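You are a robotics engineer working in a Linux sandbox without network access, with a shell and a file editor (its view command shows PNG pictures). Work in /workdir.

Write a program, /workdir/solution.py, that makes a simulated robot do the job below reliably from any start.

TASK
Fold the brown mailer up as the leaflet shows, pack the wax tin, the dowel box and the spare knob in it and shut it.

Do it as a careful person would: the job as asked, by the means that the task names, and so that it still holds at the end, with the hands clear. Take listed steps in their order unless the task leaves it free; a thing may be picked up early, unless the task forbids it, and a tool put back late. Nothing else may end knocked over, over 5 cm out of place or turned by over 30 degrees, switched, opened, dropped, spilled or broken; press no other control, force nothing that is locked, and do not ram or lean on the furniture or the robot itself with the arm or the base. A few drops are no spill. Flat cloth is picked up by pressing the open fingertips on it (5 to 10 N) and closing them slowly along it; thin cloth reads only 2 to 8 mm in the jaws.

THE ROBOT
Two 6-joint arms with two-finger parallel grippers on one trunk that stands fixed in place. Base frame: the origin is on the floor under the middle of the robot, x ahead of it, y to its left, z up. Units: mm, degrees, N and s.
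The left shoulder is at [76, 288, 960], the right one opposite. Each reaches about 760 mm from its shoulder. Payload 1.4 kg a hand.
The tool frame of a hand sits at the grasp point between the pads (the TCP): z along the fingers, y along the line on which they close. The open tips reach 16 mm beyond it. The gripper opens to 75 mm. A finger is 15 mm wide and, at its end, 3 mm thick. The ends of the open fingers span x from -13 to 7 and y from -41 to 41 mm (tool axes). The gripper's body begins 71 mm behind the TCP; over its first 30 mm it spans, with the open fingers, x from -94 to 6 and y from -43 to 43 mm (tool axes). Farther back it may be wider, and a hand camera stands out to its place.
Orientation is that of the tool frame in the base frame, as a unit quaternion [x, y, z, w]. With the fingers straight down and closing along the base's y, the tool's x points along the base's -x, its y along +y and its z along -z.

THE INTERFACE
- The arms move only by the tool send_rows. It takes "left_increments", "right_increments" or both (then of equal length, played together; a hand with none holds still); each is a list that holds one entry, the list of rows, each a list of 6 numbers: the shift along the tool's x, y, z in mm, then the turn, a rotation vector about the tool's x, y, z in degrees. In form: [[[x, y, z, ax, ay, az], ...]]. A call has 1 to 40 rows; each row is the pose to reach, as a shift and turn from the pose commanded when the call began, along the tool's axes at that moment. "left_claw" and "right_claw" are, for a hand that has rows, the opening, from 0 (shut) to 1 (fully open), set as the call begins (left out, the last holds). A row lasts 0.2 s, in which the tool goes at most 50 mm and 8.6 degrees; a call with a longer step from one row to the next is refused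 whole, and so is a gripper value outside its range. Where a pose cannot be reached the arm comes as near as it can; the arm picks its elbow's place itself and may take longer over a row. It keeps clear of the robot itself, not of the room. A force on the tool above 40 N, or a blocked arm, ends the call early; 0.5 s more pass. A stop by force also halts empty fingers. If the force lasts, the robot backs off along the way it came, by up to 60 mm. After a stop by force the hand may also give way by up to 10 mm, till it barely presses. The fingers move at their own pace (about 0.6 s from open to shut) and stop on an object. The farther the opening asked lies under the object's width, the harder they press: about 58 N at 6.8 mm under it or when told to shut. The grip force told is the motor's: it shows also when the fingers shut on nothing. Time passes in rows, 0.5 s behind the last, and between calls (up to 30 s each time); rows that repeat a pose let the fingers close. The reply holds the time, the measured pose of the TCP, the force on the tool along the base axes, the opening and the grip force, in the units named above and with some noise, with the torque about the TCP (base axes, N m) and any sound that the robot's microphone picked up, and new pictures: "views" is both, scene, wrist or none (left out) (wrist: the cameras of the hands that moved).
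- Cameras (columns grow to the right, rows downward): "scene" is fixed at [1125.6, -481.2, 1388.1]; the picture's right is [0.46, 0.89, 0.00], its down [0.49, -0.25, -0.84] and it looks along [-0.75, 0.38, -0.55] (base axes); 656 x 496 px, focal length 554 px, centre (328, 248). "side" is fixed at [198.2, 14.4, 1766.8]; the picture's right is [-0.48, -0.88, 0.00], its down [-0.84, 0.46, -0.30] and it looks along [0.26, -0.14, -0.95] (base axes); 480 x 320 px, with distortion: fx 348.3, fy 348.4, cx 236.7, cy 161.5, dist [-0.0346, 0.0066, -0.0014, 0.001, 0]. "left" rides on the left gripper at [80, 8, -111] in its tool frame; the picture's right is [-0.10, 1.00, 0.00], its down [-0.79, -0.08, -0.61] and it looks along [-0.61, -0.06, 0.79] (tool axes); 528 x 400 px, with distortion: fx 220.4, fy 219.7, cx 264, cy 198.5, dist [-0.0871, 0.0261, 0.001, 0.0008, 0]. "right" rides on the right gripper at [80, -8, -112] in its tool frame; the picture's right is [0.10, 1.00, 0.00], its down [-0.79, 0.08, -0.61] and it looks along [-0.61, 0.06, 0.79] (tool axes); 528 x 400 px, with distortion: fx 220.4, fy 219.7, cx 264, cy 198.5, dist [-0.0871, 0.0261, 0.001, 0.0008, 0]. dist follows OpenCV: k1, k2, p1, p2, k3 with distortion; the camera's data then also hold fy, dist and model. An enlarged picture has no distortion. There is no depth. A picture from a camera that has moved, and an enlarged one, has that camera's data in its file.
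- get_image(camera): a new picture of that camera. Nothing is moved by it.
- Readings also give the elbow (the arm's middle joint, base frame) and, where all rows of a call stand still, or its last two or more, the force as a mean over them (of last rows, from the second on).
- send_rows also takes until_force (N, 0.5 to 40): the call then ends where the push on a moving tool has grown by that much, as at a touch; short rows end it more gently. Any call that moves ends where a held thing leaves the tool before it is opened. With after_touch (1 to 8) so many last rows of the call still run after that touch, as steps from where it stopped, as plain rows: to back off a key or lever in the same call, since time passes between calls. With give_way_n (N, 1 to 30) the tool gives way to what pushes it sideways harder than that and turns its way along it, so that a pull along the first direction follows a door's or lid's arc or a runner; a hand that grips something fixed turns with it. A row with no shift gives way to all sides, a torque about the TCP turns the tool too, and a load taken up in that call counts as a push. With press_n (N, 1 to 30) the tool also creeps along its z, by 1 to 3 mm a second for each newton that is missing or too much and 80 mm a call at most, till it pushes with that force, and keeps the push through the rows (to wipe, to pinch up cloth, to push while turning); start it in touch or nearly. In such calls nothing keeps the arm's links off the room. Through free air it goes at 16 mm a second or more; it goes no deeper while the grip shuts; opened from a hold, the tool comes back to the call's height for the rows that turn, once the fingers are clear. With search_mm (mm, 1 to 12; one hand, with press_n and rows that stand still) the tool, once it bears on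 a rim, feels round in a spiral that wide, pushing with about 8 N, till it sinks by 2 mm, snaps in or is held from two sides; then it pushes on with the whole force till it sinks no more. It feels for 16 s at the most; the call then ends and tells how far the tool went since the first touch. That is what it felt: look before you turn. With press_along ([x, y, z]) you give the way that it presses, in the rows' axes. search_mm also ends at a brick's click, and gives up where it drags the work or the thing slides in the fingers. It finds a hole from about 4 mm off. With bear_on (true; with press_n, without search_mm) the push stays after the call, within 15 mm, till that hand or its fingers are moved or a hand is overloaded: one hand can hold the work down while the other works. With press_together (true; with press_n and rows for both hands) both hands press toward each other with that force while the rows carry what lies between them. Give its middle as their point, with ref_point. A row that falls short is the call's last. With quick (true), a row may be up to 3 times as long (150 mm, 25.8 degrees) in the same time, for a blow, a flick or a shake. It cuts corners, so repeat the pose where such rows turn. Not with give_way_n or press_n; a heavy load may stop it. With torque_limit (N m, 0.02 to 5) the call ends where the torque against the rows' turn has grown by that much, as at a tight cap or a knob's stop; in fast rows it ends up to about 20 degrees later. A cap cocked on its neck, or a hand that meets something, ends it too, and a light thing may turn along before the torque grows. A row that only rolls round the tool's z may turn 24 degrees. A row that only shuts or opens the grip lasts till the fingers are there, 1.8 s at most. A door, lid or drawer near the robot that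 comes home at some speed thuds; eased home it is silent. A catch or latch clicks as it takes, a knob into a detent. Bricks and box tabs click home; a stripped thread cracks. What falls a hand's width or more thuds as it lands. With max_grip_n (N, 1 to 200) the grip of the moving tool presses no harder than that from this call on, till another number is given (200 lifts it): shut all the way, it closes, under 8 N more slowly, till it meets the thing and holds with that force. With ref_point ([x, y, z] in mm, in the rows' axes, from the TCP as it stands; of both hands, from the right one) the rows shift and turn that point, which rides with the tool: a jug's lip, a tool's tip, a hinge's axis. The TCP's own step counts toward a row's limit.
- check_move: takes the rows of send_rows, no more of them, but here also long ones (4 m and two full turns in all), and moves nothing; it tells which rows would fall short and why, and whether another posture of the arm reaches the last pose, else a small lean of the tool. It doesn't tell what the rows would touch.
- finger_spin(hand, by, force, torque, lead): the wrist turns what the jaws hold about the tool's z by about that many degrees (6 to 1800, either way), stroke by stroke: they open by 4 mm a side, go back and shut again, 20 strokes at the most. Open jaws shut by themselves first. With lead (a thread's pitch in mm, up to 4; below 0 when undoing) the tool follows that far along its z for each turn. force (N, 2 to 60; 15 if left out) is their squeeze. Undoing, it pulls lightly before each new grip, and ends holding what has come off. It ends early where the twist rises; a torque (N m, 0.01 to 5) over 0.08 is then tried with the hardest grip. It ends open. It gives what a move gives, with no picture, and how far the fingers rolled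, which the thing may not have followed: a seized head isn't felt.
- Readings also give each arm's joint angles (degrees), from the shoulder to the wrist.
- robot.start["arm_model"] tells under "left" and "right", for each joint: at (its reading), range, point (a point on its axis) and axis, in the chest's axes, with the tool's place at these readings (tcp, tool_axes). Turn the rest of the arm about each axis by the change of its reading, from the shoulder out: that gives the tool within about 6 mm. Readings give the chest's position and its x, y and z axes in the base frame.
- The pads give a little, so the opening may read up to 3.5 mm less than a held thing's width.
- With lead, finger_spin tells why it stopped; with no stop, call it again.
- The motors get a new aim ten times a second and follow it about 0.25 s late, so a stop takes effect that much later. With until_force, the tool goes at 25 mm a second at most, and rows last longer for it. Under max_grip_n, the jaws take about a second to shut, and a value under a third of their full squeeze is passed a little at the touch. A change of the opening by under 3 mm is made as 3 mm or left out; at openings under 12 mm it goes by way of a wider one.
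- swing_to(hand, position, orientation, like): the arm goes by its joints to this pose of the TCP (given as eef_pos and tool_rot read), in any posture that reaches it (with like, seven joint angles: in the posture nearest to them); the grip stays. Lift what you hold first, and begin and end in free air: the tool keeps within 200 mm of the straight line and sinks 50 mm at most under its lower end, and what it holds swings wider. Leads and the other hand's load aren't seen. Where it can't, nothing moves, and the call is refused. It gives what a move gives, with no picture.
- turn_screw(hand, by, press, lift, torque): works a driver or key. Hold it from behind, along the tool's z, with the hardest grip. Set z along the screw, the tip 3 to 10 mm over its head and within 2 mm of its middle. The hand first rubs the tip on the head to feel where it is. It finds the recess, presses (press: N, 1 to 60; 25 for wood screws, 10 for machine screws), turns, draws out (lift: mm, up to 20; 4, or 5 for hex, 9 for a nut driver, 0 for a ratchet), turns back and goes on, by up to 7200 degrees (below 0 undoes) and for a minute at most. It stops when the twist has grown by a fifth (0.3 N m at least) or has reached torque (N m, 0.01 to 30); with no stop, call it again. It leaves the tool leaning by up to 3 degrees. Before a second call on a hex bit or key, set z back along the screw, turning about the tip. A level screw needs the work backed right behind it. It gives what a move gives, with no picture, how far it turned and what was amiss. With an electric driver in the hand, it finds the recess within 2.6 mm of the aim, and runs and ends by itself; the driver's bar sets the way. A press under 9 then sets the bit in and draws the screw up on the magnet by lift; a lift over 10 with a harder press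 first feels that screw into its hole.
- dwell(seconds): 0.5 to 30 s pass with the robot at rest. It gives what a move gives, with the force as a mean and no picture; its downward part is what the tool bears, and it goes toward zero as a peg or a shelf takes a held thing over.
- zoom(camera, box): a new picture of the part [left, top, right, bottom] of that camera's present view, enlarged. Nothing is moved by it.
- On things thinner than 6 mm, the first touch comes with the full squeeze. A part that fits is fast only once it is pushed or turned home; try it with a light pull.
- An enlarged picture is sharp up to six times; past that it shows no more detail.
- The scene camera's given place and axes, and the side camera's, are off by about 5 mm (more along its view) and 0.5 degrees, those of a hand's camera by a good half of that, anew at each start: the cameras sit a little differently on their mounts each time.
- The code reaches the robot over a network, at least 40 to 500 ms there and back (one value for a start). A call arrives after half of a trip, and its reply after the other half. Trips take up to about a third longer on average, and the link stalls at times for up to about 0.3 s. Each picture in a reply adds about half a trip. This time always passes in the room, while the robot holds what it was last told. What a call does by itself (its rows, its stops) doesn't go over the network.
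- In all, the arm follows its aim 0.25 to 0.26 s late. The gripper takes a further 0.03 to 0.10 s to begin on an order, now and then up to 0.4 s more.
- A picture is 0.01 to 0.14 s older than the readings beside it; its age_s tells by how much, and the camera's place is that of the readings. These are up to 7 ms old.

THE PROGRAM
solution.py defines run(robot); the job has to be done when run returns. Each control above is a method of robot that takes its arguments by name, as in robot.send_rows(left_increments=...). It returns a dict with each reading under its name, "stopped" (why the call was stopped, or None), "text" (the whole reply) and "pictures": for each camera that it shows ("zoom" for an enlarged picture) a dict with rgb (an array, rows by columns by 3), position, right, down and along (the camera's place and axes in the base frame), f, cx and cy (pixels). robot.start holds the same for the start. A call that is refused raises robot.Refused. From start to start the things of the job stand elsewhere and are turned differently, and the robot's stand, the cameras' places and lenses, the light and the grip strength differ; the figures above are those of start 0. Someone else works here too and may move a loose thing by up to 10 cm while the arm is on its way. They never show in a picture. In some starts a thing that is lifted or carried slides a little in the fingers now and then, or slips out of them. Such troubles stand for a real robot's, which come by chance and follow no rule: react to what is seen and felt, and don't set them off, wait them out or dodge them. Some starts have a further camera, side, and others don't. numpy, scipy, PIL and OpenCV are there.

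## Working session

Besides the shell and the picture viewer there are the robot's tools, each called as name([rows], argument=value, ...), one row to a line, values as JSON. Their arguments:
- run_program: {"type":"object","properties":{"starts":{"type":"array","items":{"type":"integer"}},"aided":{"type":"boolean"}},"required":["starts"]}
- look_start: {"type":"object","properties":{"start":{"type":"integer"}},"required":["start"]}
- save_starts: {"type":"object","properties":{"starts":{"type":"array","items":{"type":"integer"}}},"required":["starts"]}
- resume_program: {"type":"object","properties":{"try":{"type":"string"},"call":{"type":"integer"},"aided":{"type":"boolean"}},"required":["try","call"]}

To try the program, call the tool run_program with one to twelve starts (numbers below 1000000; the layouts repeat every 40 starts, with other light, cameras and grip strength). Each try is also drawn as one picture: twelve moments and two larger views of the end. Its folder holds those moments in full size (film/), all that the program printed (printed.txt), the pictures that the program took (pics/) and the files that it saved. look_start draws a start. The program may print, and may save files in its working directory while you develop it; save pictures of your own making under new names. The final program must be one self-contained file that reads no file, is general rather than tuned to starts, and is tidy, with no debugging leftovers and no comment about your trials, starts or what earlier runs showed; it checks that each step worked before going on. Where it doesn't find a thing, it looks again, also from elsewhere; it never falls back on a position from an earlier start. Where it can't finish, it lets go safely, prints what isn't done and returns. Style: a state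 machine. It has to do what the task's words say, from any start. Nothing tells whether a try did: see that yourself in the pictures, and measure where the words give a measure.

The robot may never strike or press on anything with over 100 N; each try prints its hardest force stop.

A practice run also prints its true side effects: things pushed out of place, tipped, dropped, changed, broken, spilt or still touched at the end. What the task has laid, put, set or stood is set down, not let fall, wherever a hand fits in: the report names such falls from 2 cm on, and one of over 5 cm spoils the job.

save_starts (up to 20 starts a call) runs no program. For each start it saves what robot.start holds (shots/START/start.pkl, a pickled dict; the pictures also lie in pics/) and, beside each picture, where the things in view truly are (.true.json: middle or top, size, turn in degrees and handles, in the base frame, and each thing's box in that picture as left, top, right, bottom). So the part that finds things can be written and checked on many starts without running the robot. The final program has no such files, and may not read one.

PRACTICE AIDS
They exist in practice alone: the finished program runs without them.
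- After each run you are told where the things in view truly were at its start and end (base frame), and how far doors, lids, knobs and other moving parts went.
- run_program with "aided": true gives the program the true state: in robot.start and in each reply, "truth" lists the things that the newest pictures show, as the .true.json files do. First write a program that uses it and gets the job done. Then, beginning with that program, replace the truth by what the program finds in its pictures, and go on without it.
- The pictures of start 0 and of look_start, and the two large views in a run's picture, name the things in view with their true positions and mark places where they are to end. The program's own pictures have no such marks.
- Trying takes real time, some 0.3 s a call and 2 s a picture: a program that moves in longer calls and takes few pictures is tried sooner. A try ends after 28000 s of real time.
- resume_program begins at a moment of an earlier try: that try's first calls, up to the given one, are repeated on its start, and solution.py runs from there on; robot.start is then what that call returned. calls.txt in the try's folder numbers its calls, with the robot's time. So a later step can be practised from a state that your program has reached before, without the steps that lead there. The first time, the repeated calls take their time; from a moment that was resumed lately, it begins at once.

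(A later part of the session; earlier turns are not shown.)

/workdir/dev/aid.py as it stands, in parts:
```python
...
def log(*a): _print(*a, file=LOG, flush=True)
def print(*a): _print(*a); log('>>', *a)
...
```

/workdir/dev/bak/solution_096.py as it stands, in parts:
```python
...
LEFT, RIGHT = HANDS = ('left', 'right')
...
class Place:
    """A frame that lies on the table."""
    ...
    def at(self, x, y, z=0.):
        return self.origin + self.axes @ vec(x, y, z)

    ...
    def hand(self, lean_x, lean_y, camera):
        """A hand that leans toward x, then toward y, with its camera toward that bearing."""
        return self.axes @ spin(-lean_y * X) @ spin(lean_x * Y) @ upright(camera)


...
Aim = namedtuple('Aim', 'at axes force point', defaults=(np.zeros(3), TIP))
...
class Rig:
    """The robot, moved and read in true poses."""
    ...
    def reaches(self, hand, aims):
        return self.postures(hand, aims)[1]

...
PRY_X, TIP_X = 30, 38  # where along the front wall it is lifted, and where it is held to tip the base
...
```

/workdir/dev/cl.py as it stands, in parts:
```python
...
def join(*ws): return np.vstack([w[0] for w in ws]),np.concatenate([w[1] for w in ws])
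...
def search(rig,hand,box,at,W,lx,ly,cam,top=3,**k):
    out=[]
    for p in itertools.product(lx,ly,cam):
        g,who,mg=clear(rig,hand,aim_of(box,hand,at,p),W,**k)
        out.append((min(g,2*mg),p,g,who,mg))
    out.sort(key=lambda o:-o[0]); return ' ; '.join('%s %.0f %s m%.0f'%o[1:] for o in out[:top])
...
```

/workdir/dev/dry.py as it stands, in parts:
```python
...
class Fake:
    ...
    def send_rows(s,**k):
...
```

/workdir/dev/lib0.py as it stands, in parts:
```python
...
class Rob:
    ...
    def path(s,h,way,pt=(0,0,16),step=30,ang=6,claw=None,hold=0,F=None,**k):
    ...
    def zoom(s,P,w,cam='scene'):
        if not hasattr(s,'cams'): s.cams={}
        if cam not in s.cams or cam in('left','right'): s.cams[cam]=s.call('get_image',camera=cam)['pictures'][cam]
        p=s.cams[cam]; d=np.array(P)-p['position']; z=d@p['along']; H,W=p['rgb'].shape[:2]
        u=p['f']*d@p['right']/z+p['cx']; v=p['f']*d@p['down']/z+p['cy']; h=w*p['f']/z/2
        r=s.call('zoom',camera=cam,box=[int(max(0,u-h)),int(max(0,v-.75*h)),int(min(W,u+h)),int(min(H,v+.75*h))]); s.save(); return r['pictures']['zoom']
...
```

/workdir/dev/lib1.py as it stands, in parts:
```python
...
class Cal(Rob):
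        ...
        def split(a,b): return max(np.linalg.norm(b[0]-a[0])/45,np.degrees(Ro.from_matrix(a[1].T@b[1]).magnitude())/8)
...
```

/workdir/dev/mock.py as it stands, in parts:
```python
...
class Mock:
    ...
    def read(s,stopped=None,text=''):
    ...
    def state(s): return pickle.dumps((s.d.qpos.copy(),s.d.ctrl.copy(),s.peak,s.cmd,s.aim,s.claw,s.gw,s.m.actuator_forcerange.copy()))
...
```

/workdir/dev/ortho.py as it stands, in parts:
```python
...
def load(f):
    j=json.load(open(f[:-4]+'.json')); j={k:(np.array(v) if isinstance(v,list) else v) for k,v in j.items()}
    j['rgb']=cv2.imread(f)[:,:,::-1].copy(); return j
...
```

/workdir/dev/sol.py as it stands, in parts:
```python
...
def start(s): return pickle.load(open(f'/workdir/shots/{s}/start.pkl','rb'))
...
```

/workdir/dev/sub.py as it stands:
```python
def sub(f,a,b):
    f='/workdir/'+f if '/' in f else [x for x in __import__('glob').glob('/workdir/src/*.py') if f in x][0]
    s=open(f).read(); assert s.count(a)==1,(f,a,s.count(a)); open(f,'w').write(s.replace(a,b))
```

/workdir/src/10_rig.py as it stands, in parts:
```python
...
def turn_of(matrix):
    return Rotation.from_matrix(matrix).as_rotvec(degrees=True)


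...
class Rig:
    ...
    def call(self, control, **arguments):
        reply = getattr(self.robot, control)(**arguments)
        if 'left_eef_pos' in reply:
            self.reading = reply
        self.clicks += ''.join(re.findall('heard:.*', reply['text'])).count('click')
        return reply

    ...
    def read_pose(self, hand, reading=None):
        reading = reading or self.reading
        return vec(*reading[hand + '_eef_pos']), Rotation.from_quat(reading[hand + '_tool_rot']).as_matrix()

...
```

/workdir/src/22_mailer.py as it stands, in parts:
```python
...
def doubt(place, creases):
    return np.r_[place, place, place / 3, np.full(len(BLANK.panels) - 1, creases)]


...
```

```bash
cd /workdir; grep -E 'LOOK|drag.move|>>|text' runs/098_start107/log.txt | head -22 | cut -c1-200; tail -5 runs/097_start107/calls.txt; cat > /tmp/r.py <<'E'
import sys,pickle; sys.path.insert(0,'/workdir/dev/bak')
from solution_096 import *
class R: pass
import glob
for run in ['098_start107','093_start76','093_start70','093_start49','093_start62','093_start43','093_start75','092_start74','092_start77','092_start78','092_start79','092_start80']:
    r=R(); r.start=pickle.load(open(f'/workdir/runs/{run}/start.pkl','rb')); rig=Rig(r)
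    f=open(f'/workdir/runs/{run}/state.pkl','rb')
    while True:
        k,name,x=pickle.load(f)
        if name=='align': break
    rig.arms[LEFT].errors[:]=x['errors'][LEFT]
    out=[]
    for X0 in (370,390,410,425,440):
        box=Place(X0,110,100)
        out.append([round(float(rig.reaches(LEFT,[Aim(box.at(PRY_X,-74,h),box.hand(0,-2,0))]))) for h in (0,90)])
    print(run,x['edge'],rig.arms[LEFT].pivots[0].round(),out)
E
python /tmp/r.py
```

```text
LOOK 1 n116 t222 q0.83 274,-76,-113.8 offset[ 6.3 -0.2  0.2] d[0. 0. 0.] (0s)
  . 125 drag.move r w0 e[11  1  0] F[ 2 -1 12] l w0 e[ 8 -4 -1] F[ 2 -1  9] 
  . 126 drag.move r w0 e[ 0 -1 -2] F[ 0  1 -1] l w0 e[ 0  0 -2] F[-1  0  0] 
LOOK 2 n132 t254 q0.81 310,34,-160.0 d[ 0.3 -0.3 -0.3] (0s)
   text 137  left hand out of reach, approached as far as the arm can: row 7 (row 7: the arm would meet the robot's body; s
>> In "align": a move was stopped (out of reach).
LOOK 3 n151 t286 q0.80 308,35,-160.0 d[-0.5 -0.3 -0.2] (1s)
  . 160 drag.move r w0 e[12  0  1] F[ 3 -1  9] l w0 e[7 0 0] F[-1  0 11] 
  . 161 drag.move r w0 e[ 1 -2 -1] F[ 0  0 -1] l w0 e[ 0  2 -2] F[ 0  1 -1] 
LOOK 4 n167 t320 q0.79 348,97,153.6 d[ 0.5 -0.6 -0.7] (1s)
  . 176 drag.move l w0 e[10  0  0] F[ 1 -1  9] r w0 e[7 1 0] F[3 0 6] 
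  . 177 drag.move l w0 e[ 0  2 -2] F[1 0 0] r w0 e[ 0 -2 -2] F[0 0 0] 
LOOK 5 n183 t354 q0.89 428,92,117.2 d[ 0.3 -1.1 -0. ] (0s)
  . 192 drag.move l w0 e[-2 -6  0] F[ 0 -4 14] r w0 e[4 1 1] F[ 2  1 10] 
  . 193 drag.move l w0 e[-1 -1 -3] F[ 0 -1  0] r w0 e[ 0 -1 -2] F[ 1  0 -1] 
LOOK 6 n199 t387 q0.81 419,105,104.5 d[ 0.7 -1.3 -0.7] (0s)
LOOK 7 n216 t421 q0.63 418,104,104.7 d[ 0.6 -0.9 -0.6] fw~18 (1s)
   text 220 stopped in row 6 (left hand): the force on the tool passed its limit at 40 N (the readings are from after the stop); the commanded pose is now the mea
LOOK 8 n230 t448 q0.63 413,102,104.8 d[ 0.6 -1.4 -0.4] fw~18 (2s)
LOOK 9 n243 t478 q0.72 393,96,104.5 d[-0.4 -0.6 -0.7] fw~29 (2s)
LOOK 10 n257 t512 q0.78 390,93,103.7 d[ 0.9 -1.4 -0.6] fw=79-0 (2s)
>> Could not go on (dev stop at raise_back 257). Not done: folding the mailer, packing the spare knob, packing the wax tin, packing the dowel box, shutting the lid.
406 811.2 s zoom
407 811.9 s zoom
408 812.6 s zoom
409 815.3 s send_rows
410 816.7 s send_rows
098_start107 132.0 [ 60. 300. 919.] [[39, 24], [36, 21], [32, 17], [28, 13], [24, 8]]
093_start76 170.0 [ 60. 300. 919.] [[41, 26], [37, 22], [33, 18], [30, 15], [24, 10]]
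093_start70 318.0 [ 60. 300. 919.] [[42, 27], [39, 23], [35, 19], [31, 16], [24, 11]]
093_start49 124.0 [ 60. 300. 919.] [[42, 27], [39, 24], [35, 20], [32, 16], [24, 11]]
093_start62 174.0 [ 60. 300. 919.] [[37, 22], [33, 18], [29, 14], [25, 9], [17, 3]]
093_start43 316.0 [ 60. 300. 919.] [[43, 28], [40, 25], [36, 21], [33, 17], [26, 13]]
093_start75 314.0 [ 60. 300. 919.] [[40, 25], [37, 21], [32, 17], [29, 14], [23, 8]]
092_start74 264.0 [ 60. 300. 919.] [[47, 31], [43, 28], [40, 25], [37, 21], [30, 17]]
092_start77 268.0 [ 60. 300. 919.] [[46, 31], [43, 28], [39, 24], [36, 21], [31, 17]]
092_start78 272.0 [ 60. 300. 919.] [[37, 22], [33, 18], [29, 13], [25, 9], [18, 3]]
092_start79 224.0 [ 60. 300. 919.] [[37, 22], [33, 18], [29, 14], [25, 10], [18, 3]]
092_start80 260.0 [ 60. 300. 919.] [[49, 33], [45, 30], [41, 26], [37, 23], [29, 19]]
```

```bash
cd /workdir; python - <<'E'
import glob,re
for d in sorted(glob.glob('runs/0[89]*/log.txt')):
    L=open(d).read().split('\n'); out=[]; w=None; x=None
    for i,l in enumerate(L):
        m=re.search(r'span_front.grip l w(\d+) e\[\s*(-?\d+)',l)
        if m: w=(m[1],m[2],'P' if any('pry_front' in k for k in L[i+1:i+3]) else 'u')
        m=re.match(r'LOOK \d+ n\d+ t\d+ q\S+ (\d+),',l)
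        if m:
            if w:
                f=re.search(r'fw[=~](-?\d+)',l); out.append(f'{w[2]}{x}:w{w[0]}>{f[1] if f else "?"}'); w=None
            x=m[1]
    if out: print(d[5:16],' '.join(out))
E
```

```text
084_start57 P407:w68>10 P404:w67>11 P400:w66>20 u384:w68>38 u364:w20>68
084_start61 P416:w66>5 P414:w63>8 P408:w65>16 u392:w68>17 u380:w71>20 u367:w70>37 u348:w14>67
084_start63 P430:w73>20 u425:w72>31 u405:w47>68
084_start65 P425:w68>11 P423:w67>20 u407:w67>38 u387:w15>70
084_start66 P401:w69>13 P397:w68>20 u380:w68>38 u359:w17>69
084_start67 P401:w69>2 P402:w66>7 P402:w71>17 u401:w71>23 u381:w67>76
084_start68 P388:w68>12 P381:w67>18 u363:w70>35 u341:w32>68
084_start69 P411:w68>17 u407:w70>28 u387:w56>68
092_start74 P427:w68>18 u421:w63>33 u404:w60>77
092_start77 P426:w68>1 P427:w67>9 P424:w68>16 u410:w67>33 u396:w49>67
092_start78 P407:w71>1 P406:w71>1 P405:w69>13 P405:w68>21 u385:w68>33 u365:w42>68
092_start79 P424:w68>8 P424:w66>9 P417:w68>21 u403:w70>36 u382:w34>68
092_start80 P417:w69>11 P415:w66>20 u400:w64>77
093_start43 P453:w68>15 u447:w70>28 u423:w64>79
093_start49 P410:w66>9 P409:w67>12 P394:w68>13 P375:w66>20 u360:w71>35 u339:w53>68
093_start62 P417:w69>4 P419:w68>11 P401:w66>18 u398:w67>28 u379:w45>68
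093_start70 P452:w63>11 P447:w64>21 u432:w67>31 u411:w36>68
093_start75 P442:w69>11 P439:w66>19 u422:w70>37 u396:w50>67
093_start76 P402:w71>12 P399:w68>17 u380:w70>36 u357:w14>57
094_start76 P400:w70>3 P399:w70>9 P397:w70>11 P384:w66>20 u368:w67>39 u348:w26>67
095_start76 P413:w69>9 P410:w65>20 u393:w70>27 u370:w64>76
098_start10 P419:w71>18 u418:w71>18 u413:w70>29 u393:w64>79
```

```bash
cd /workdir; ls runs/097_start107/film; ls runs/097_start107/pics | grep png | tail -8 | tr '\n' ' '; python - <<'E'
import cv2,numpy as np,glob
fs=sorted(glob.glob('/workdir/runs/097_start107/film/*.png'))[6:12]
ims=[cv2.resize(cv2.imread(f)[100:420,150:600],(405,288)) for f in fs]
cv2.imwrite('/tmp/v.png',np.vstack([np.hstack(ims[:3]),np.hstack(ims[3:])]))
E
```

```text
00_0s.png
01_41s.png
02_67s.png
03_112s.png
04_161s.png
05_192s.png
06_270s.png
07_338s.png
08_469s.png
09_643s.png
10_716s.png
11_817s.png
440_zoom.png 441_zoom.png 442_zoom.png 443_zoom.png 455_zoom.png 456_zoom.png 457_zoom.png 458_zoom.png 
```

```bash
cd /workdir; awk '{printf "%s:%s:%s ", $1,$2,substr($4,1,4)} NR%40==0{print ""}' runs/097_start107/calls.txt | tail -7 | cut -c1-700
```

```text
161:325.9:zoom 162:326.5:zoom 163:327.2:zoom 164:327.9:zoom 165:334.2:send 166:336.4:send 167:337.7:send 168:339.1:send 169:341.9:send 170:344.1:send 171:345.5:send 172:346.8:send 173:349.6:send 174:351.4:send 175:354.1:send 176:355.9:send 177:356.3:zoom 178:357.0:zoom 179:357.6:zoom 180:358.3:zoom 181:361.3:send 182:364.3:send 183:371.2:send 184:372.4:send 185:373.9:send 186:376.1:send 187:377.5:send 188:379.3:send 189:381.2:send 190:383.9:send 191:385.2:send 192:385.7:zoom 193:386.3:zoom 194:387.0:zoom 195:387.6:zoom 196:391.7:send 197:394.4:send 198:401.4:send 199:402.7:send 200:404.8:send 
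201:406.6:send 202:408.4:send 203:410.3:send 204:411.8:send 205:413.6:send 206:415.9:send 207:419.0:send 208:420.3:send 209:420.7:zoom 210:421.4:zoom 211:422.1:zoom 212:422.7:zoom 213:426.7:send 214:429.2:send 215:436.0:send 216:438.5:send 217:441.1:send 218:444.1:send 219:445.7:send 220:447.3:send 221:450.1:send 222:451.7:send 223:452.1:zoom 224:452.8:zoom 225:453.4:zoom 226:454.1:zoom 227:458.6:send 228:461.3:send 229:467.9:send 230:469.2:send 231:471.0:send 232:472.4:send 233:475.3:send 234:476.7:send 235:477.1:zoom 236:477.7:zoom 237:478.4:zoom 238:479.1:zoom 239:483.2:send 240:486.0:send 
241:492.5:send 242:494.2:send 243:495.8:send 244:497.3:send 245:500.2:send 246:501.6:send 247:502.8:send 248:504.1:send 249:504.5:zoom 250:505.2:zoom 251:505.8:zoom 252:506.5:zoom 253:510.4:send 254:513.1:send 255:519.6:send 256:521.5:send 257:523.1:send 258:524.7:send 259:527.5:send 260:528.9:send 261:530.1:send 262:531.5:send 263:531.9:zoom 264:532.7:zoom 265:533.3:zoom 266:534.0:zoom 267:541.8:send 268:543.9:send 269:545.3:send 270:546.6:send 271:549.6:send 272:551.7:send 273:553.1:send 274:554.4:send 275:556.3:send 276:558.1:send 277:561.2:send 278:562.9:send 279:563.4:zoom 280:564.0:zoom 
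281:564.6:zoom 282:565.3:zoom 283:568.6:send 284:571.3:send 285:577.9:send 286:579.2:send 287:581.0:send 288:582.5:send 289:585.6:send 290:587.0:send 291:588.2:send 292:589.5:send 293:589.9:zoom 294:590.6:zoom 295:591.2:zoom 296:591.9:zoom 297:595.9:send 298:598.7:send 299:605.3:send 300:606.6:send 301:608.3:send 302:609.9:send 303:613.0:send 304:614.3:send 305:615.5:send 306:616.9:send 307:617.3:zoom 308:618.0:zoom 309:618.6:zoom 310:619.3:zoom 311:623.2:send 312:626.1:send 313:632.8:send 314:634.2:send 315:635.9:send 316:637.5:send 317:640.6:send 318:641.9:send 319:643.1:send 320:644.5:send 
321:645.0:zoom 322:645.6:zoom 323:646.2:zoom 324:646.9:zoom 325:651.0:send 326:653.8:send 327:660.3:send 328:662.0:send 329:663.6:send 330:665.2:send 331:668.1:send 332:669.4:send 333:670.6:send 334:672.0:send 335:672.4:zoom 336:673.1:zoom 337:673.8:zoom 338:674.5:zoom 339:678.5:send 340:681.4:send 341:688.1:send 342:689.9:send 343:691.5:send 344:693.1:send 345:695.9:send 346:697.2:send 347:698.5:send 348:699.8:send 349:700.2:zoom 350:700.8:zoom 351:701.5:zoom 352:702.2:zoom 353:706.3:send 354:709.1:send 355:715.6:send 356:717.4:send 357:719.0:send 358:720.6:send 359:723.5:send 360:724.8:send 
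361:726.0:send 362:727.4:send 363:727.8:zoom 364:728.4:zoom 365:729.1:zoom 366:729.7:zoom 367:733.8:send 368:736.5:send 369:743.0:send 370:744.8:send 371:746.3:send 372:747.9:send 373:750.8:send 374:752.1:send 375:753.3:send 376:754.7:send 377:755.0:zoom 378:755.7:zoom 379:756.3:zoom 380:757.0:zoom 381:761.0:send 382:763.8:send 383:770.3:send 384:772.1:send 385:773.6:send 386:775.2:send 387:778.1:send 388:779.5:send 389:780.7:send 390:782.0:send 391:782.6:zoom 392:783.4:zoom 393:784.0:zoom 394:784.7:zoom 395:789.1:send 396:791.8:send 397:798.4:send 398:800.2:send 399:801.7:send 400:803.3:send 
401:806.2:send 402:807.5:send 403:808.8:send 404:810.1:send 405:810.6:zoom 406:811.2:zoom 407:811.9:zoom 408:812.6:zoom 409:815.3:send 410:816.7:send 
```

View /tmp/v.png

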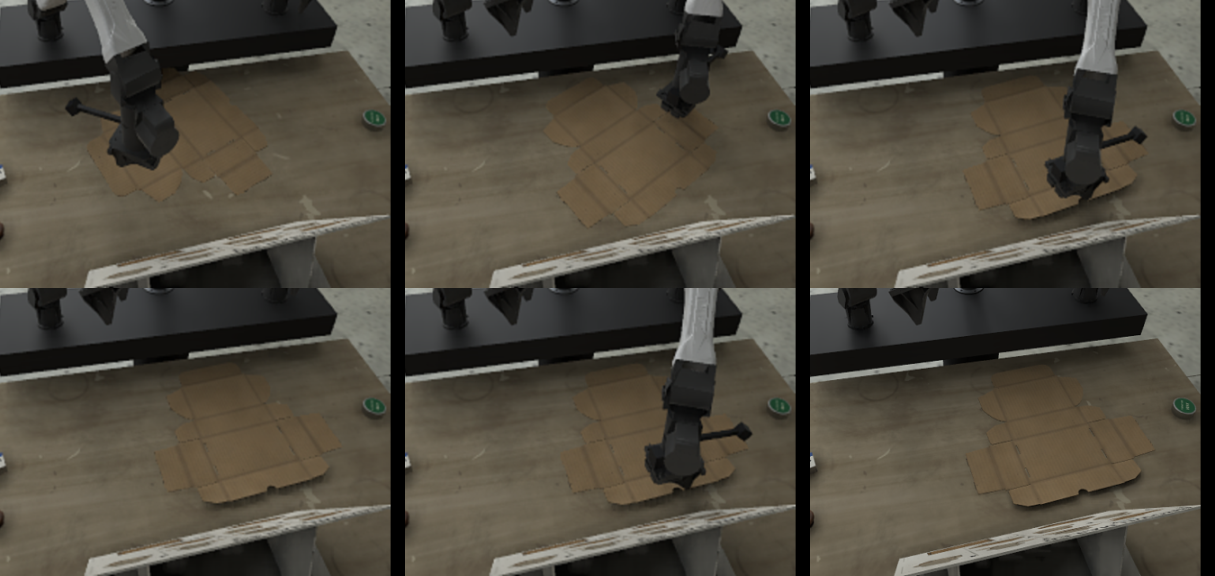

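```bash
cd /workdir; cat > solution.py <<'E'
import cv2, numpy as np
def show(r):
    print(r['left_eef_pos'], r['left_tool_rot'], r['left_force'], r['left_moment'], r['left_gripper_width'], r['left_joint angles'])
def run(robot):
    show(robot.start)
    def pic(k):
        p = robot.zoom(camera='left', box=[150, 180, 400, 370])['pictures']['zoom']; cv2.imwrite(f'z{k}.png', p['rgb'][..., ::-1])
        p = robot.zoom(camera='scene', box=[380, 270, 500, 360])['pictures']['zoom']; cv2.imwrite(f's{k}.png', p['rgb'][..., ::-1])
    pic(0)
    r = robot.send_rows(left_increments=[[[0]*6]*5], left_claw=0, max_grip_n=14); show(r)
    pic(1)
E
```

```text
(no output)
```

resume_program(try="097_start107", call=242)

```text
start 107: the program ran to its end; ended at 504 s after 5 calls; force stops 0; side effects: none; picture: runs/099_start107/film.png
truly, at the start (base frame, mm): brown mailer middle [268.0, -76.0, 741.0], turned -114.0 degrees; wax tin middle [256.0, 288.0, 750.0], turned 151.0 degrees; brown mailer inside top [272.0, -77.0, 742.0], turned -114.0 degrees; dowel box middle [382.0, -449.0, 750.0], turned 106.0 degrees; spare knob middle [493.0, -315.0, 751.0], turned -56.0 degrees; brown mailer left outer wall middle [318.0, 37.0, 741.0], turned to -0.0 degrees (shut 90.0, open 0.0); brown mailer front wall middle [193.0, -43.0, 741.0], turned to 0.0 degrees (shut 90.0, open 0.0); brown mailer left front ear middle [241.0, 65.0, 741.0], turned to -0.0 degrees (shut 90.0, open 0.0); brown mailer left wall top middle [330.0, 64.0, 741.0], turned to 0.0 degrees (shut 90.0, open 0.0); brown mailer right back ear middle [296.0, -217.0, 741.0], turned to 0.0 degrees (shut 90.0, open 0.0); brown mailer right inner wall middle [196.0, -242.0, 741.0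], turned to 0.0 degrees (shut 90.0, open 0.0); brown mailer back wall middle [345.0, -109.0, 741.0], turned to -0.0 degrees (shut 90.0, open 0.0); brown mailer left back ear middle [390.0, -1.0, 741.0], turned to 0.0 degrees (shut 90.0, open 0.0); brown mailer left inner wall middle [341.0, 90.0, 741.0], turned to 0.0 degrees (shut 90.0, open 0.0); brown mailer right wall top middle [207.0, -215.0, 741.0], turned to 0.0 degrees (shut 90.0, open 0.0); brown mailer right lid wing middle [378.0, -241.0, 741.0], turned to 0.0 degrees (shut 90.0, open 0.0)
truly, at the end (base frame, mm): brown mailer middle [443.0, 113.0, 741.0], turned 99.0 degrees; wax tin middle [382.0, 446.0, 750.0], turned 151.0 degrees; brown mailer inside top [439.0, 113.0, 742.0], turned 99.0 degrees; dowel box middle [382.0, -449.0, 750.0], turned 106.0 degrees; spare knob middle [506.0, -430.0, 751.0], turned -55.0 degrees; brown mailer front wall middle [524.0, 126.0, 745.0], turned to 8.6 degrees (shut 90.0, open 0.0); brown mailer right front ear middle [504.0, 243.0, 745.0], turned to 0.0 degrees (shut 90.0, open 0.0); brown mailer right outer wall middle [423.0, 235.0, 741.0], turned to 0.3 degrees (shut 90.0, open 0.0); brown mailer left front ear middle [542.0, 10.0, 745.0], turned to 0.0 degrees (shut 90.0, open 0.0); brown mailer right wall top middle [419.0, 264.0, 741.0], turned to -0.1 degrees (shut 90.0, open 0.0); brown mailer right inner wall middle [414.0, 292.0, 741.0], turned to 0.1 degrees (shut 90.0, open 0.0); brown mailer back wall middle [361.0, 100.0, 741.0], turned to -0.2 degrees (shut 90.0, open 0.0); brown mailer left outer wall middle [463.0, -8.0, 741.0], turned to 0.3 degrees (shut 90.0, open 0.0); brown mailer right back ear middle [344.0, 217.0, 741.0], turned to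 0.0 degrees (shut 90.0, open 0.0); brown mailer left wall top middle [468.0, -37.0, 741.0], turned to -0.1 degrees (shut 90.0, open 0.0); brown mailer left back ear middle [382.0, -16.0, 741.0], turned to 0.2 degrees (shut 90.0, open 0.0)
truly, parts that move: brown mailer left outer wall turns from 90 (shut) to 0 (open) degrees: -0 at the start, -0 to 0.4 on the way, 0.3 at the end; brown mailer front wall turns from 90 (shut) to 0 (open) degrees: 0 at the start, 0 to 30.9 on the way, 8.6 at the end; brown mailer left front ear turns from 90 (shut) to 0 (open) degrees: -0 at the start, -0 to -0 on the way, 0 at the end; brown mailer left wall top turns from 90 (shut) to 0 (open) degrees: 0 at the start, -0.2 to 0 on the way, -0.1 at the end; brown mailer right back ear turns from 90 (shut) to 0 (open) degrees: 0 at the start, 0 to 0 on the way, 0 at the end; brown mailer right inner wall turns from 90 (shut) to 0 (open) degrees: 0 at the start, 0 to 0.1 on the way, 0.1 at the end; brown mailer back wall turns from 90 (shut) to 0 (open) degrees: -0 at the start, -0.3 to -0 on the way, -0.2 at the end; brown mailer left back ear turns from 90 (shut) to 0 (open) degrees: 0 at the start, 0 to 0.2 on the way, 0.2 at the end
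[530.9, 165.8, 793.1] [0.62, 0.784, 0.036, -0.005] [-0.2, 0.7, -0.9] [-0.01, -0.02, -0.01] 74.6 [21.5, 65.6, 0.0, 46.8, 66.9, 94.1, -55.2]
[531.0, 166.3, 795.3] [0.62, 0.784, 0.038, -0.003] [0.7, -0.4, 0.6] [-0.02, 0.02, 0.01] 0.0 [21.5, 65.1, 0.0, 47.4, 66.6, 94.3, -55.2]
```

resume_program(try="097_start107", call=240)

```text
start 107: the program ran to its end; ended at 495 s after 5 calls; force stops 0; side effects: none; picture: runs/100_start107/film.png
truly, at the start (base frame, mm): brown mailer middle [268.0, -76.0, 741.0], turned -114.0 degrees; wax tin middle [256.0, 288.0, 750.0], turned 151.0 degrees; brown mailer inside top [272.0, -77.0, 742.0], turned -114.0 degrees; dowel box middle [382.0, -449.0, 750.0], turned 106.0 degrees; spare knob middle [493.0, -315.0, 751.0], turned -56.0 degrees; brown mailer left outer wall middle [318.0, 37.0, 741.0], turned to -0.0 degrees (shut 90.0, open 0.0); brown mailer front wall middle [193.0, -43.0, 741.0], turned to 0.0 degrees (shut 90.0, open 0.0); brown mailer left front ear middle [241.0, 65.0, 741.0], turned to -0.0 degrees (shut 90.0, open 0.0); brown mailer left wall top middle [330.0, 64.0, 741.0], turned to 0.0 degrees (shut 90.0, open 0.0); brown mailer right back ear middle [296.0, -217.0, 741.0], turned to 0.0 degrees (shut 90.0, open 0.0); brown mailer right inner wall middle [196.0, -242.0, 741.0], turned to 0.0 degrees (shut 90.0, open 0.0); brown mailer back wall middle [345.0, -109.0, 741.0], turned to -0.0 degrees (shut 90.0, open 0.0); brown mailer left back ear middle [390.0, -1.0, 741.0], turned to 0.0 degrees (shut 90.0, open 0.0); brown mailer left inner wall middle [341.0, 90.0, 741.0], turned to 0.0 degrees (shut 90.0, open 0.0); brown mailer right wall top middle [207.0, -215.0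, 741.0], turned to 0.0 degrees (shut 90.0, open 0.0); brown mailer right lid wing middle [378.0, -241.0, 741.0], turned to 0.0 degrees (shut 90.0, open 0.0)
truly, at the end (base frame, mm): brown mailer middle [443.0, 113.0, 741.0], turned 99.0 degrees; wax tin middle [382.0, 446.0, 750.0], turned 151.0 degrees; brown mailer inside top [439.0, 113.0, 742.0], turned 99.0 degrees; dowel box middle [382.0, -449.0, 750.0], turned 106.0 degrees; spare knob middle [506.0, -430.0, 751.0], turned -55.0 degrees; brown mailer front wall middle [525.0, 126.0, 745.0], turned to 8.7 degrees (shut 90.0, open 0.0); brown mailer right front ear middle [505.0, 243.0, 745.0], turned to 0.0 degrees (shut 90.0, open 0.0); brown mailer left front ear middle [542.0, 10.0, 745.0], turned to 0.0 degrees (shut 90.0, open 0.0); brown mailer right outer wall middle [424.0, 235.0, 741.0], turned to 0.3 degrees (shut 90.0, open 0.0); brown mailer right wall top middle [419.0, 264.0, 741.0], turned to -0.1 degrees (shut 90.0, open 0.0); brown mailer left outer wall middle [463.0, -8.0, 741.0], turned to 0.3 degrees (shut 90.0, open 0.0); brown mailer back wall middle [361.0, 100.0, 741.0], turned to -0.2 degrees (shut 90.0, open 0.0); brown mailer right inner wall middle [414.0, 292.0, 741.0], turned to 0.1 degrees (shut 90.0, open 0.0); brown mailer left wall top middle [468.0, -37.0, 741.0], turned to -0.1 degrees (shut 90.0, open 0.0); brown mailer right back ear middle [344.0, 217.0, 741.0], turned to 0.0 degrees (shut 90.0, open 0.0); brown mailer left inner wall middle [472.0, -66.0, 742.0], turned to 0.1 degrees (shut 90.0, open 0.0)
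truly, parts that move: brown mailer left outer wall turns from 90 (shut) to 0 (open) degrees: -0 at the start, -0 to 0.4 on the way, 0.3 at the end; brown mailer front wall turns from 90 (shut) to 0 (open) degrees: 0 at the start, 0 to 30.9 on the way, 8.7 at the end; brown mailer left front ear turns from 90 (shut) to 0 (open) degrees: -0 at the start, -0 to -0 on the way, 0 at the end; brown mailer left wall top turns from 90 (shut) to 0 (open) degrees: 0 at the start, -0.2 to 0 on the way, -0.1 at the end; brown mailer right back ear turns from 90 (shut) to 0 (open) degrees: 0 at the start, 0 to 0 on the way, 0 at the end; brown mailer right inner wall turns from 90 (shut) to 0 (open) degrees: 0 at the start, 0 to 0.1 on the way, 0.1 at the end; brown mailer back wall turns from 90 (shut) to 0 (open) degrees: -0 at the start, -0.3 to -0 on the way, -0.2 at the end; brown mailer left back ear turns from 90 (shut) to 0 (open) degrees: 0 at the start, 0 to 0.2 on the way, 0.2 at the end
[542.9, 154.1, 764.8] [0.626, 0.779, 0.017, 0.03] [-0.8, 0.7, -0.3] [0.01, -0.01, 0.01] 75.0 [21.3, 68.0, 0.0, 47.9, 60.3, 90.9, -56.3]
[543.6, 153.4, 764.5] [0.627, 0.779, 0.018, 0.029] [-0.1, -0.1, 0.7] [-0.02, 0.02, 0.01] 0.0 [21.3, 68.4, 0.0, 47.2, 60.6, 91.0, -56.3]
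```

```bash
cd /workdir/runs/100_start107; python - <<'E'
import cv2,numpy as np
ims=[cv2.resize(cv2.imread(f+'.png'),(480,360)) for f in ('z0','s0','z1','s1')]
cv2.imwrite('/tmp/v.png',np.vstack([np.hstack(ims[:2]),np.hstack(ims[2:])]))
E
```

```text
(no output)
```

View /tmp/v.png

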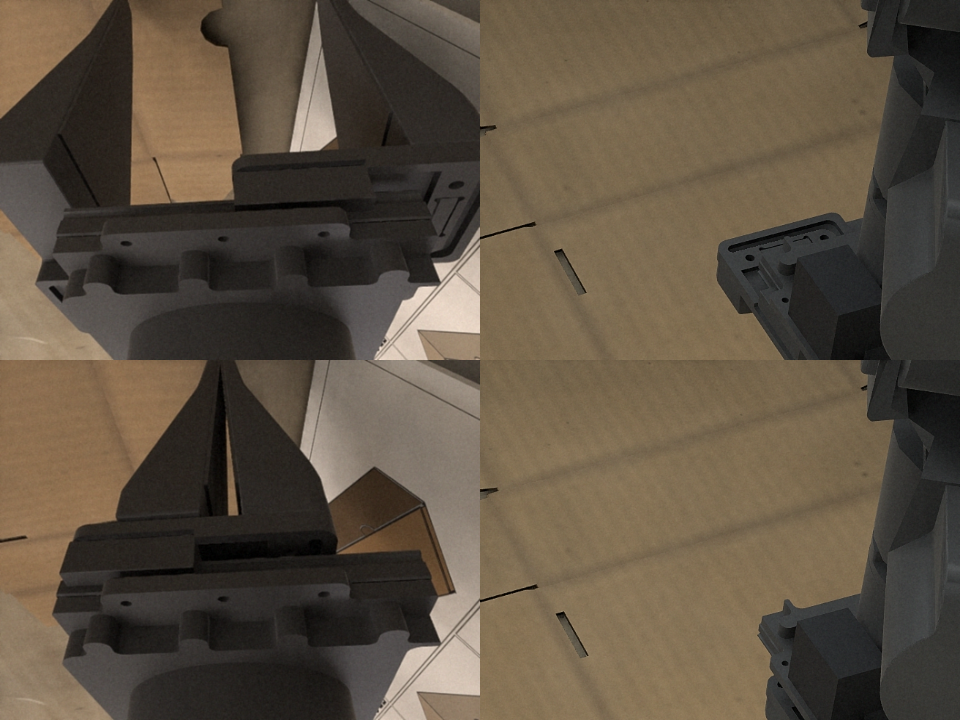

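```bash
cd /workdir; awk '{print $4}' runs/097_start107/calls.txt | sort | uniq -c; awk '{print $4}' runs/096_start103/calls.txt | sort | uniq -c; sed -n 196,208p runs/097_start107/calls.txt; cat runs/09[0-8]*/log.txt 2>/dev/null | grep '   text' | sed -E 's/[0-9]+(\.[0-9]+)?/N/g' | cut -c1-170 | sort | uniq -c | sort -rn | head -20
cat > solution.py <<'E'
def run(robot):
    r = robot.start
    print(r['left_eef_pos'], r['left_force'], r['left_gripper_width'], r['stopped'])
    print([l for l in r['text'].split('\n') if not l.startswith(('left_', 'right_', 'chest', 'clock'))])
    r = robot.send_rows(left_increments=[[[0]*6]*3])
    print(r['left_eef_pos'], r['left_force'], r['left_gripper_width'], r['stopped'])
E
```

```text
     46 get_image
    278 send_rows
      2 swing_to
     84 zoom
     10 dwell
     52 get_image
    462 send_rows
      8 swing_to
    136 zoom
196 391.7 s send_rows
197 394.4 s send_rows
198 401.4 s send_rows
199 402.7 s send_rows
200 404.8 s send_rows
201 406.6 s send_rows
202 408.4 s send_rows
203 410.3 s send_rows
204 411.8 s send_rows
205 413.6 s send_rows
206 415.9 s send_rows
207 419.0 s send_rows
208 420.3 s send_rows
     22    text N  heard: click, click
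     10    text N stopped in row N (left hand): the force on the tool passed its limit at N N (the readings are from after the stop); the commanded pose is now the mea
      7    text N stopped in row N (right hand): the held thing left the tool; the commanded pose is now the measured one
      2    text N stopped in row N (left hand): the held thing left the tool; the commanded pose is now the measured one
      1    text N  left hand out of reach, approached as far as the arm can: row N (row N: the arm would meet the robot's body; s
```

resume_program(try="097_start107", call=204)

```text
start 107: the program ran to its end; ended at 414 s after 1 calls; force stops 0; side effects: care box is still touched; picture: runs/101_start107/film.png
truly, at the start (base frame, mm): brown mailer middle [268.0, -76.0, 741.0], turned -114.0 degrees; wax tin middle [256.0, 288.0, 750.0], turned 151.0 degrees; brown mailer inside top [272.0, -77.0, 742.0], turned -114.0 degrees; dowel box middle [382.0, -449.0, 750.0], turned 106.0 degrees; spare knob middle [493.0, -315.0, 751.0], turned -56.0 degrees; brown mailer left outer wall middle [318.0, 37.0, 741.0], turned to -0.0 degrees (shut 90.0, open 0.0); brown mailer front wall middle [193.0, -43.0, 741.0], turned to 0.0 degrees (shut 90.0, open 0.0); brown mailer left front ear middle [241.0, 65.0, 741.0], turned to -0.0 degrees (shut 90.0, open 0.0); brown mailer left wall top middle [330.0, 64.0, 741.0], turned to 0.0 degrees (shut 90.0, open 0.0); brown mailer right back ear middle [296.0, -217.0, 741.0], turned to 0.0 degrees (shut 90.0, open 0.0); brown mailer right inner wall middle [196.0, -242.0, 741.0], turned to 0.0 degrees (shut 90.0, open 0.0); brown mailer back wall middle [345.0, -109.0, 741.0], turned to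 -0.0 degrees (shut 90.0, open 0.0); brown mailer left back ear middle [390.0, -1.0, 741.0], turned to 0.0 degrees (shut 90.0, open 0.0); brown mailer left inner wall middle [341.0, 90.0, 741.0], turned to 0.0 degrees (shut 90.0, open 0.0); brown mailer right wall top middle [207.0, -215.0, 741.0], turned to 0.0 degrees (shut 90.0, open 0.0); brown mailer right lid wing middle [378.0, -241.0, 741.0], turned to 0.0 degrees (shut 90.0, open 0.0)
truly, at the end (base frame, mm): brown mailer middle [412.0, 104.0, 741.0], turned 104.0 degrees; wax tin middle [382.0, 446.0, 750.0], turned 151.0 degrees; brown mailer inside top [408.0, 103.0, 742.0], turned 104.0 degrees; dowel box middle [382.0, -449.0, 750.0], turned 106.0 degrees; spare knob middle [506.0, -430.0, 751.0], turned -55.0 degrees; brown mailer front wall middle [491.0, 124.0, 746.0], turned to 11.7 degrees (shut 90.0, open 0.0); brown mailer right front ear middle [461.0, 238.0, 746.0], turned to 0.0 degrees (shut 90.0, open 0.0); brown mailer right outer wall middle [382.0, 223.0, 741.0], turned to 0.3 degrees (shut 90.0, open 0.0); brown mailer right wall top middle [375.0, 252.0, 741.0], turned to -0.1 degrees (shut 90.0, open 0.0); brown mailer left front ear middle [519.0, 9.0, 746.0], turned to 0.0 degrees (shut 90.0, open 0.0); brown mailer back wall middle [331.0, 84.0, 741.0], turned to -0.0 degrees (shut 90.0, open 0.0); brown mailer right inner wall middle [368.0, 280.0, 741.0], turned to 0.1 degrees (shut 90.0, open 0.0); brown mailer left outer wall middle [442.0, -15.0, 741.0], turned to 0.4 degrees (shut 90.0, open 0.0); brown mailer right back ear middle [304.0, 199.0, 741.0], turned to 0.0 degrees (shut 90.0, open 0.0); brown mailer left wall top middle [449.0, -44.0, 741.0], turned to -0.1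 degrees (shut 90.0, open 0.0); brown mailer left back ear middle [361.0, -30.0, 741.0], turned to 0.2 degrees (shut 90.0, open 0.0)
truly, parts that move: brown mailer left outer wall turns from 90 (shut) to 0 (open) degrees: -0 at the start, -0 to 0.4 on the way, 0.4 at the end; brown mailer front wall turns from 90 (shut) to 0 (open) degrees: 0 at the start, 0 to 30.9 on the way, 11.7 at the end; brown mailer left front ear turns from 90 (shut) to 0 (open) degrees: -0 at the start, -0 to -0 on the way, 0 at the end; brown mailer left wall top turns from 90 (shut) to 0 (open) degrees: 0 at the start, -0.2 to 0 on the way, -0.1 at the end; brown mailer right back ear turns from 90 (shut) to 0 (open) degrees: 0 at the start, 0 to 0 on the way, 0 at the end; brown mailer right inner wall turns from 90 (shut) to 0 (open) degrees: 0 at the start, 0 to 0.1 on the way, 0.1 at the end; brown mailer back wall turns from 90 (shut) to 0 (open) degrees: -0 at the start, -0.1 to -0 on the way, -0 at the end; brown mailer left back ear turns from 90 (shut) to 0 (open) degrees: 0 at the start, 0 to 0.2 on the way, 0.2 at the end
[465.8, 152.2, 761.3] [1.0, -0.1, 10.4] 52.0 None
["left joints allow a turn about the tool's z of: [70.0, -170.0]"]
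[465.6, 152.3, 761.2] [1.3, -0.7, 11.2] 52.0 None
```

resume_program(try="097_start107", call=205)

```text
start 107: the program ran to its end; ended at 415 s after 1 calls; force stops 0; side effects: none; picture: runs/102_start107/film.png
truly, at the start (base frame, mm): brown mailer middle [268.0, -76.0, 741.0], turned -114.0 degrees; wax tin middle [256.0, 288.0, 750.0], turned 151.0 degrees; brown mailer inside top [272.0, -77.0, 742.0], turned -114.0 degrees; dowel box middle [382.0, -449.0, 750.0], turned 106.0 degrees; spare knob middle [493.0, -315.0, 751.0], turned -56.0 degrees; brown mailer left outer wall middle [318.0, 37.0, 741.0], turned to -0.0 degrees (shut 90.0, open 0.0); brown mailer front wall middle [193.0, -43.0, 741.0], turned to 0.0 degrees (shut 90.0, open 0.0); brown mailer left front ear middle [241.0, 65.0, 741.0], turned to -0.0 degrees (shut 90.0, open 0.0); brown mailer left wall top middle [330.0, 64.0, 741.0], turned to 0.0 degrees (shut 90.0, open 0.0); brown mailer right back ear middle [296.0, -217.0, 741.0], turned to 0.0 degrees (shut 90.0, open 0.0); brown mailer right inner wall middle [196.0, -242.0, 741.0], turned to 0.0 degrees (shut 90.0, open 0.0); brown mailer back wall middle [345.0, -109.0, 741.0], turned to -0.0 degrees (shut 90.0, open 0.0); brown mailer left back ear middle [390.0, -1.0, 741.0], turned to 0.0 degrees (shut 90.0, open 0.0); brown mailer left inner wall middle [341.0, 90.0, 741.0], turned to 0.0 degrees (shut 90.0, open 0.0); brown mailer right wall top middle [207.0, -215.0, 741.0], turned to 0.0 degrees (shut 90.0, open 0.0); brown mailer right lid wing middle [378.0, -241.0, 741.0], turned to 0.0 degrees (shut 90.0, open 0.0)
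truly, at the end (base frame, mm): brown mailer middle [410.0, 105.0, 741.0], turned 104.0 degrees; wax tin middle [382.0, 446.0, 750.0], turned 151.0 degrees; brown mailer inside top [407.0, 104.0, 742.0], turned 104.0 degrees; dowel box middle [382.0, -449.0, 750.0], turned 106.0 degrees; spare knob middle [506.0, -430.0, 751.0], turned -55.0 degrees; brown mailer front wall middle [490.0, 125.0, 746.0], turned to 11.7 degrees (shut 90.0, open 0.0); brown mailer right front ear middle [460.0, 239.0, 746.0], turned to 0.0 degrees (shut 90.0, open 0.0); brown mailer right outer wall middle [380.0, 224.0, 741.0], turned to 0.3 degrees (shut 90.0, open 0.0); brown mailer right wall top middle [373.0, 252.0, 741.0], turned to -0.1 degrees (shut 90.0, open 0.0); brown mailer left front ear middle [518.0, 10.0, 746.0], turned to 0.0 degrees (shut 90.0, open 0.0); brown mailer back wall middle [330.0, 84.0, 741.0], turned to -0.0 degrees (shut 90.0, open 0.0); brown mailer right inner wall middle [366.0, 280.0, 741.0], turned to 0.1 degrees (shut 90.0, open 0.0); brown mailer left outer wall middle [441.0, -14.0, 741.0], turned to 0.3 degrees (shut 90.0, open 0.0); brown mailer right back ear middle [303.0, 199.0, 741.0], turned to 0.0 degrees (shut 90.0, open 0.0); brown mailer left wall top middle [448.0, -43.0, 741.0], turned to -0.1 degrees (shut 90.0, open 0.0); brown mailer left back ear middle [360.0, -30.0, 741.0], turned to 0.2 degrees (shut 90.0, open 0.0)
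truly, parts that move: brown mailer left outer wall turns from 90 (shut) to 0 (open) degrees: -0 at the start, -0 to 0.4 on the way, 0.3 at the end; brown mailer front wall turns from 90 (shut) to 0 (open) degrees: 0 at the start, 0 to 11.7 on the way, 11.7 at the end; brown mailer left front ear turns from 90 (shut) to 0 (open) degrees: -0 at the start, -0 to -0 on the way, 0 at the end; brown mailer left wall top turns from 90 (shut) to 0 (open) degrees: 0 at the start, -0.1 to 0 on the way, -0.1 at the end; brown mailer right back ear turns from 90 (shut) to 0 (open) degrees: 0 at the start, 0 to 0 on the way, 0 at the end; brown mailer right inner wall turns from 90 (shut) to 0 (open) degrees: 0 at the start, 0 to 0.1 on the way, 0.1 at the end; brown mailer back wall turns from 90 (shut) to 0 (open) degrees: -0 at the start, -0 to -0 on the way, -0 at the end; brown mailer left back ear turns from 90 (shut) to 0 (open) degrees: 0 at the start, 0 to 0.2 on the way, 0.2 at the end
[485.2, 158.2, 799.9] [1.4, -0.5, -1.4] 75.0 None
["left joints allow a turn about the tool's z of: [60.0, -170.0]"]
[485.0, 158.2, 799.6] [0.7, -0.3, -1.0] 75.0 None
```

```bash
cd /workdir; cat src/*.py > dev/bak/solution_clean_now.py; cmp dev/bak/solution_clean_now.py dev/bak/solution_096.py && echo same
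```

```text
same
```

```bash
cd /workdir; cp dev/bak/solution_096.py solution.py; python - <<'E'
import glob,pickle,numpy as np
from scipy.spatial.transform import Rotation as R
rows=[]
for d in sorted(glob.glob('runs/0[6-9]*/moves.pkl')):
    f=open(d,'rb')
    while True:
        try: x=pickle.load(f)
        except Exception: break
        if len(x)<10: continue
        n,tag,h,q,read,sent,force,last,F,adrift=x
        if tag.endswith(('swing','swing_apart','park')):
            rows.append((np.linalg.norm(read[0]-sent[0]),np.degrees(R.from_matrix(read[1].T@sent[1]).magnitude()),d[5:16],n,tag,h,adrift,(read[0]-sent[0]).round()))
a=np.array([r[:2] for r in rows if not r[6]]); print(len(a),np.percentile(a,(50,90,99,99.9),axis=0).round(1).T)
for r in sorted([r for r in rows if not r[6]],key=lambda r:-r[0])[:25]: print('%.1f %.1f'%r[:2],*r[2:])
E
```

```text
7423 [[1.4 3.  6.6 9.7]
 [0.3 0.4 1.6 4.1]]
31.2 9.7 070_start3/ 380 raise_side.swing right False [-13.  20.  21.]
11.8 6.9 068_start6/ 450 <lambda>.swing_apart left False [-12.  -1.  -1.]
11.7 7.2 068_start6/ 449 <lambda>.swing_apart left False [-11.  -1.  -2.]
11.7 6.9 068_start6/ 452 look.swing_apart left False [-12.  -1.  -1.]
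11.7 6.9 068_start6/ 453 look.swing_apart left False [-12.  -1.  -1.]
11.7 7.0 068_start6/ 459 <lambda>.swing_apart left False [-12.  -1.  -1.]
11.7 7.0 068_start6/ 458 <lambda>.swing_apart left False [-12.  -1.  -1.]
9.8 3.9 068_start6/ 401 hold_side.swing left False [ 7. -2.  7.]
9.5 2.1 068_start22 200 look.swing_apart left False [ 2. -4.  8.]
9.5 3.8 068_start6/ 430 hold_side.swing left False [ 6. -1.  7.]
9.5 2.2 068_start22 199 look.swing_apart left False [ 4. -4.  8.]
9.3 2.1 080_start45 142 look.swing_apart left False [-1.  9. -2.]
9.3 2.1 080_start45 141 look.swing_apart left False [-1.  9. -2.]
9.0 4.0 068_start6/ 392 <lambda>.swing_apart left False [-8. -4. -2.]
8.9 2.4 068_start22 248 look.swing_apart left False [ 4. -1.  8.]
8.8 1.8 067_start22 589 pack.swing right False [-9. -1.  1.]
8.8 2.5 068_start22 247 look.swing_apart left False [ 4. -1.  8.]
8.6 2.3 068_start22 152 look.swing_apart left False [ 5. -3.  6.]
8.5 4.1 068_start6/ 395 look.swing_apart left False [-8. -4. -1.]
8.5 4.1 068_start6/ 396 look.swing_apart left False [-8. -4. -1.]
8.5 4.1 068_start6/ 393 <lambda>.swing_apart left False [-8. -4. -1.]
8.4 2.3 068_start22 151 look.swing_apart left False [ 6. -2.  6.]
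8.3 2.3 068_start22 139 look.swing_apart left False [ 3. -2.  7.]
8.3 2.3 068_start22 140 look.swing_apart left False [ 3. -2.  7.]
8.3 2.3 068_start22 137 <lambda>.swing_apart left False [ 3. -2.  7.]
```

```bash
cd /workdir/dev; cat > /tmp/e4.py <<'E'
from sub import sub
sub('10_', """        for hand in self.adrift & set(aims):
            tcp, axes = self.sent[hand]
            self.call('swing_to', hand=hand, position=tcp.tolist(), like=list(self.reading[hand + '_joint angles']),
                      orientation=Rotation.from_matrix(axes).as_quat().tolist())
            self.adrift.discard(hand)
""", """        for hand in aims:
            self.anchor(hand)

    def anchor(self, hand):
        \"\"\"Commands a free hand's pose outright if it is in doubt. Rows are only steps, so they keep any offset.\"\"\"
        (tcp, axes), (now, now_axes) = self.sent[hand], self.read_pose(hand)
        if hand in self.adrift or np.linalg.norm(now - tcp) > 5 or np.linalg.norm(turn_of(axes.T @ now_axes)) > 1.5:
            self.call('swing_to', hand=hand, position=tcp.tolist(), like=list(self.reading[hand + '_joint angles']),
                      orientation=Rotation.from_matrix(axes).as_quat().tolist())
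            self.adrift.discard(hand)
""")
E
PYTHONPATH=. python /tmp/e4.py; cd ..; awk 'length>120{print FILENAME": "FNR": "length}' src/*.py; cat src/*.py > solution.py; python -c "import solution"; cp solution.py dev/bak/solution_103.py; tar cf dev/bak/src_ctx16b.tar src
```

```text
(no output)
```

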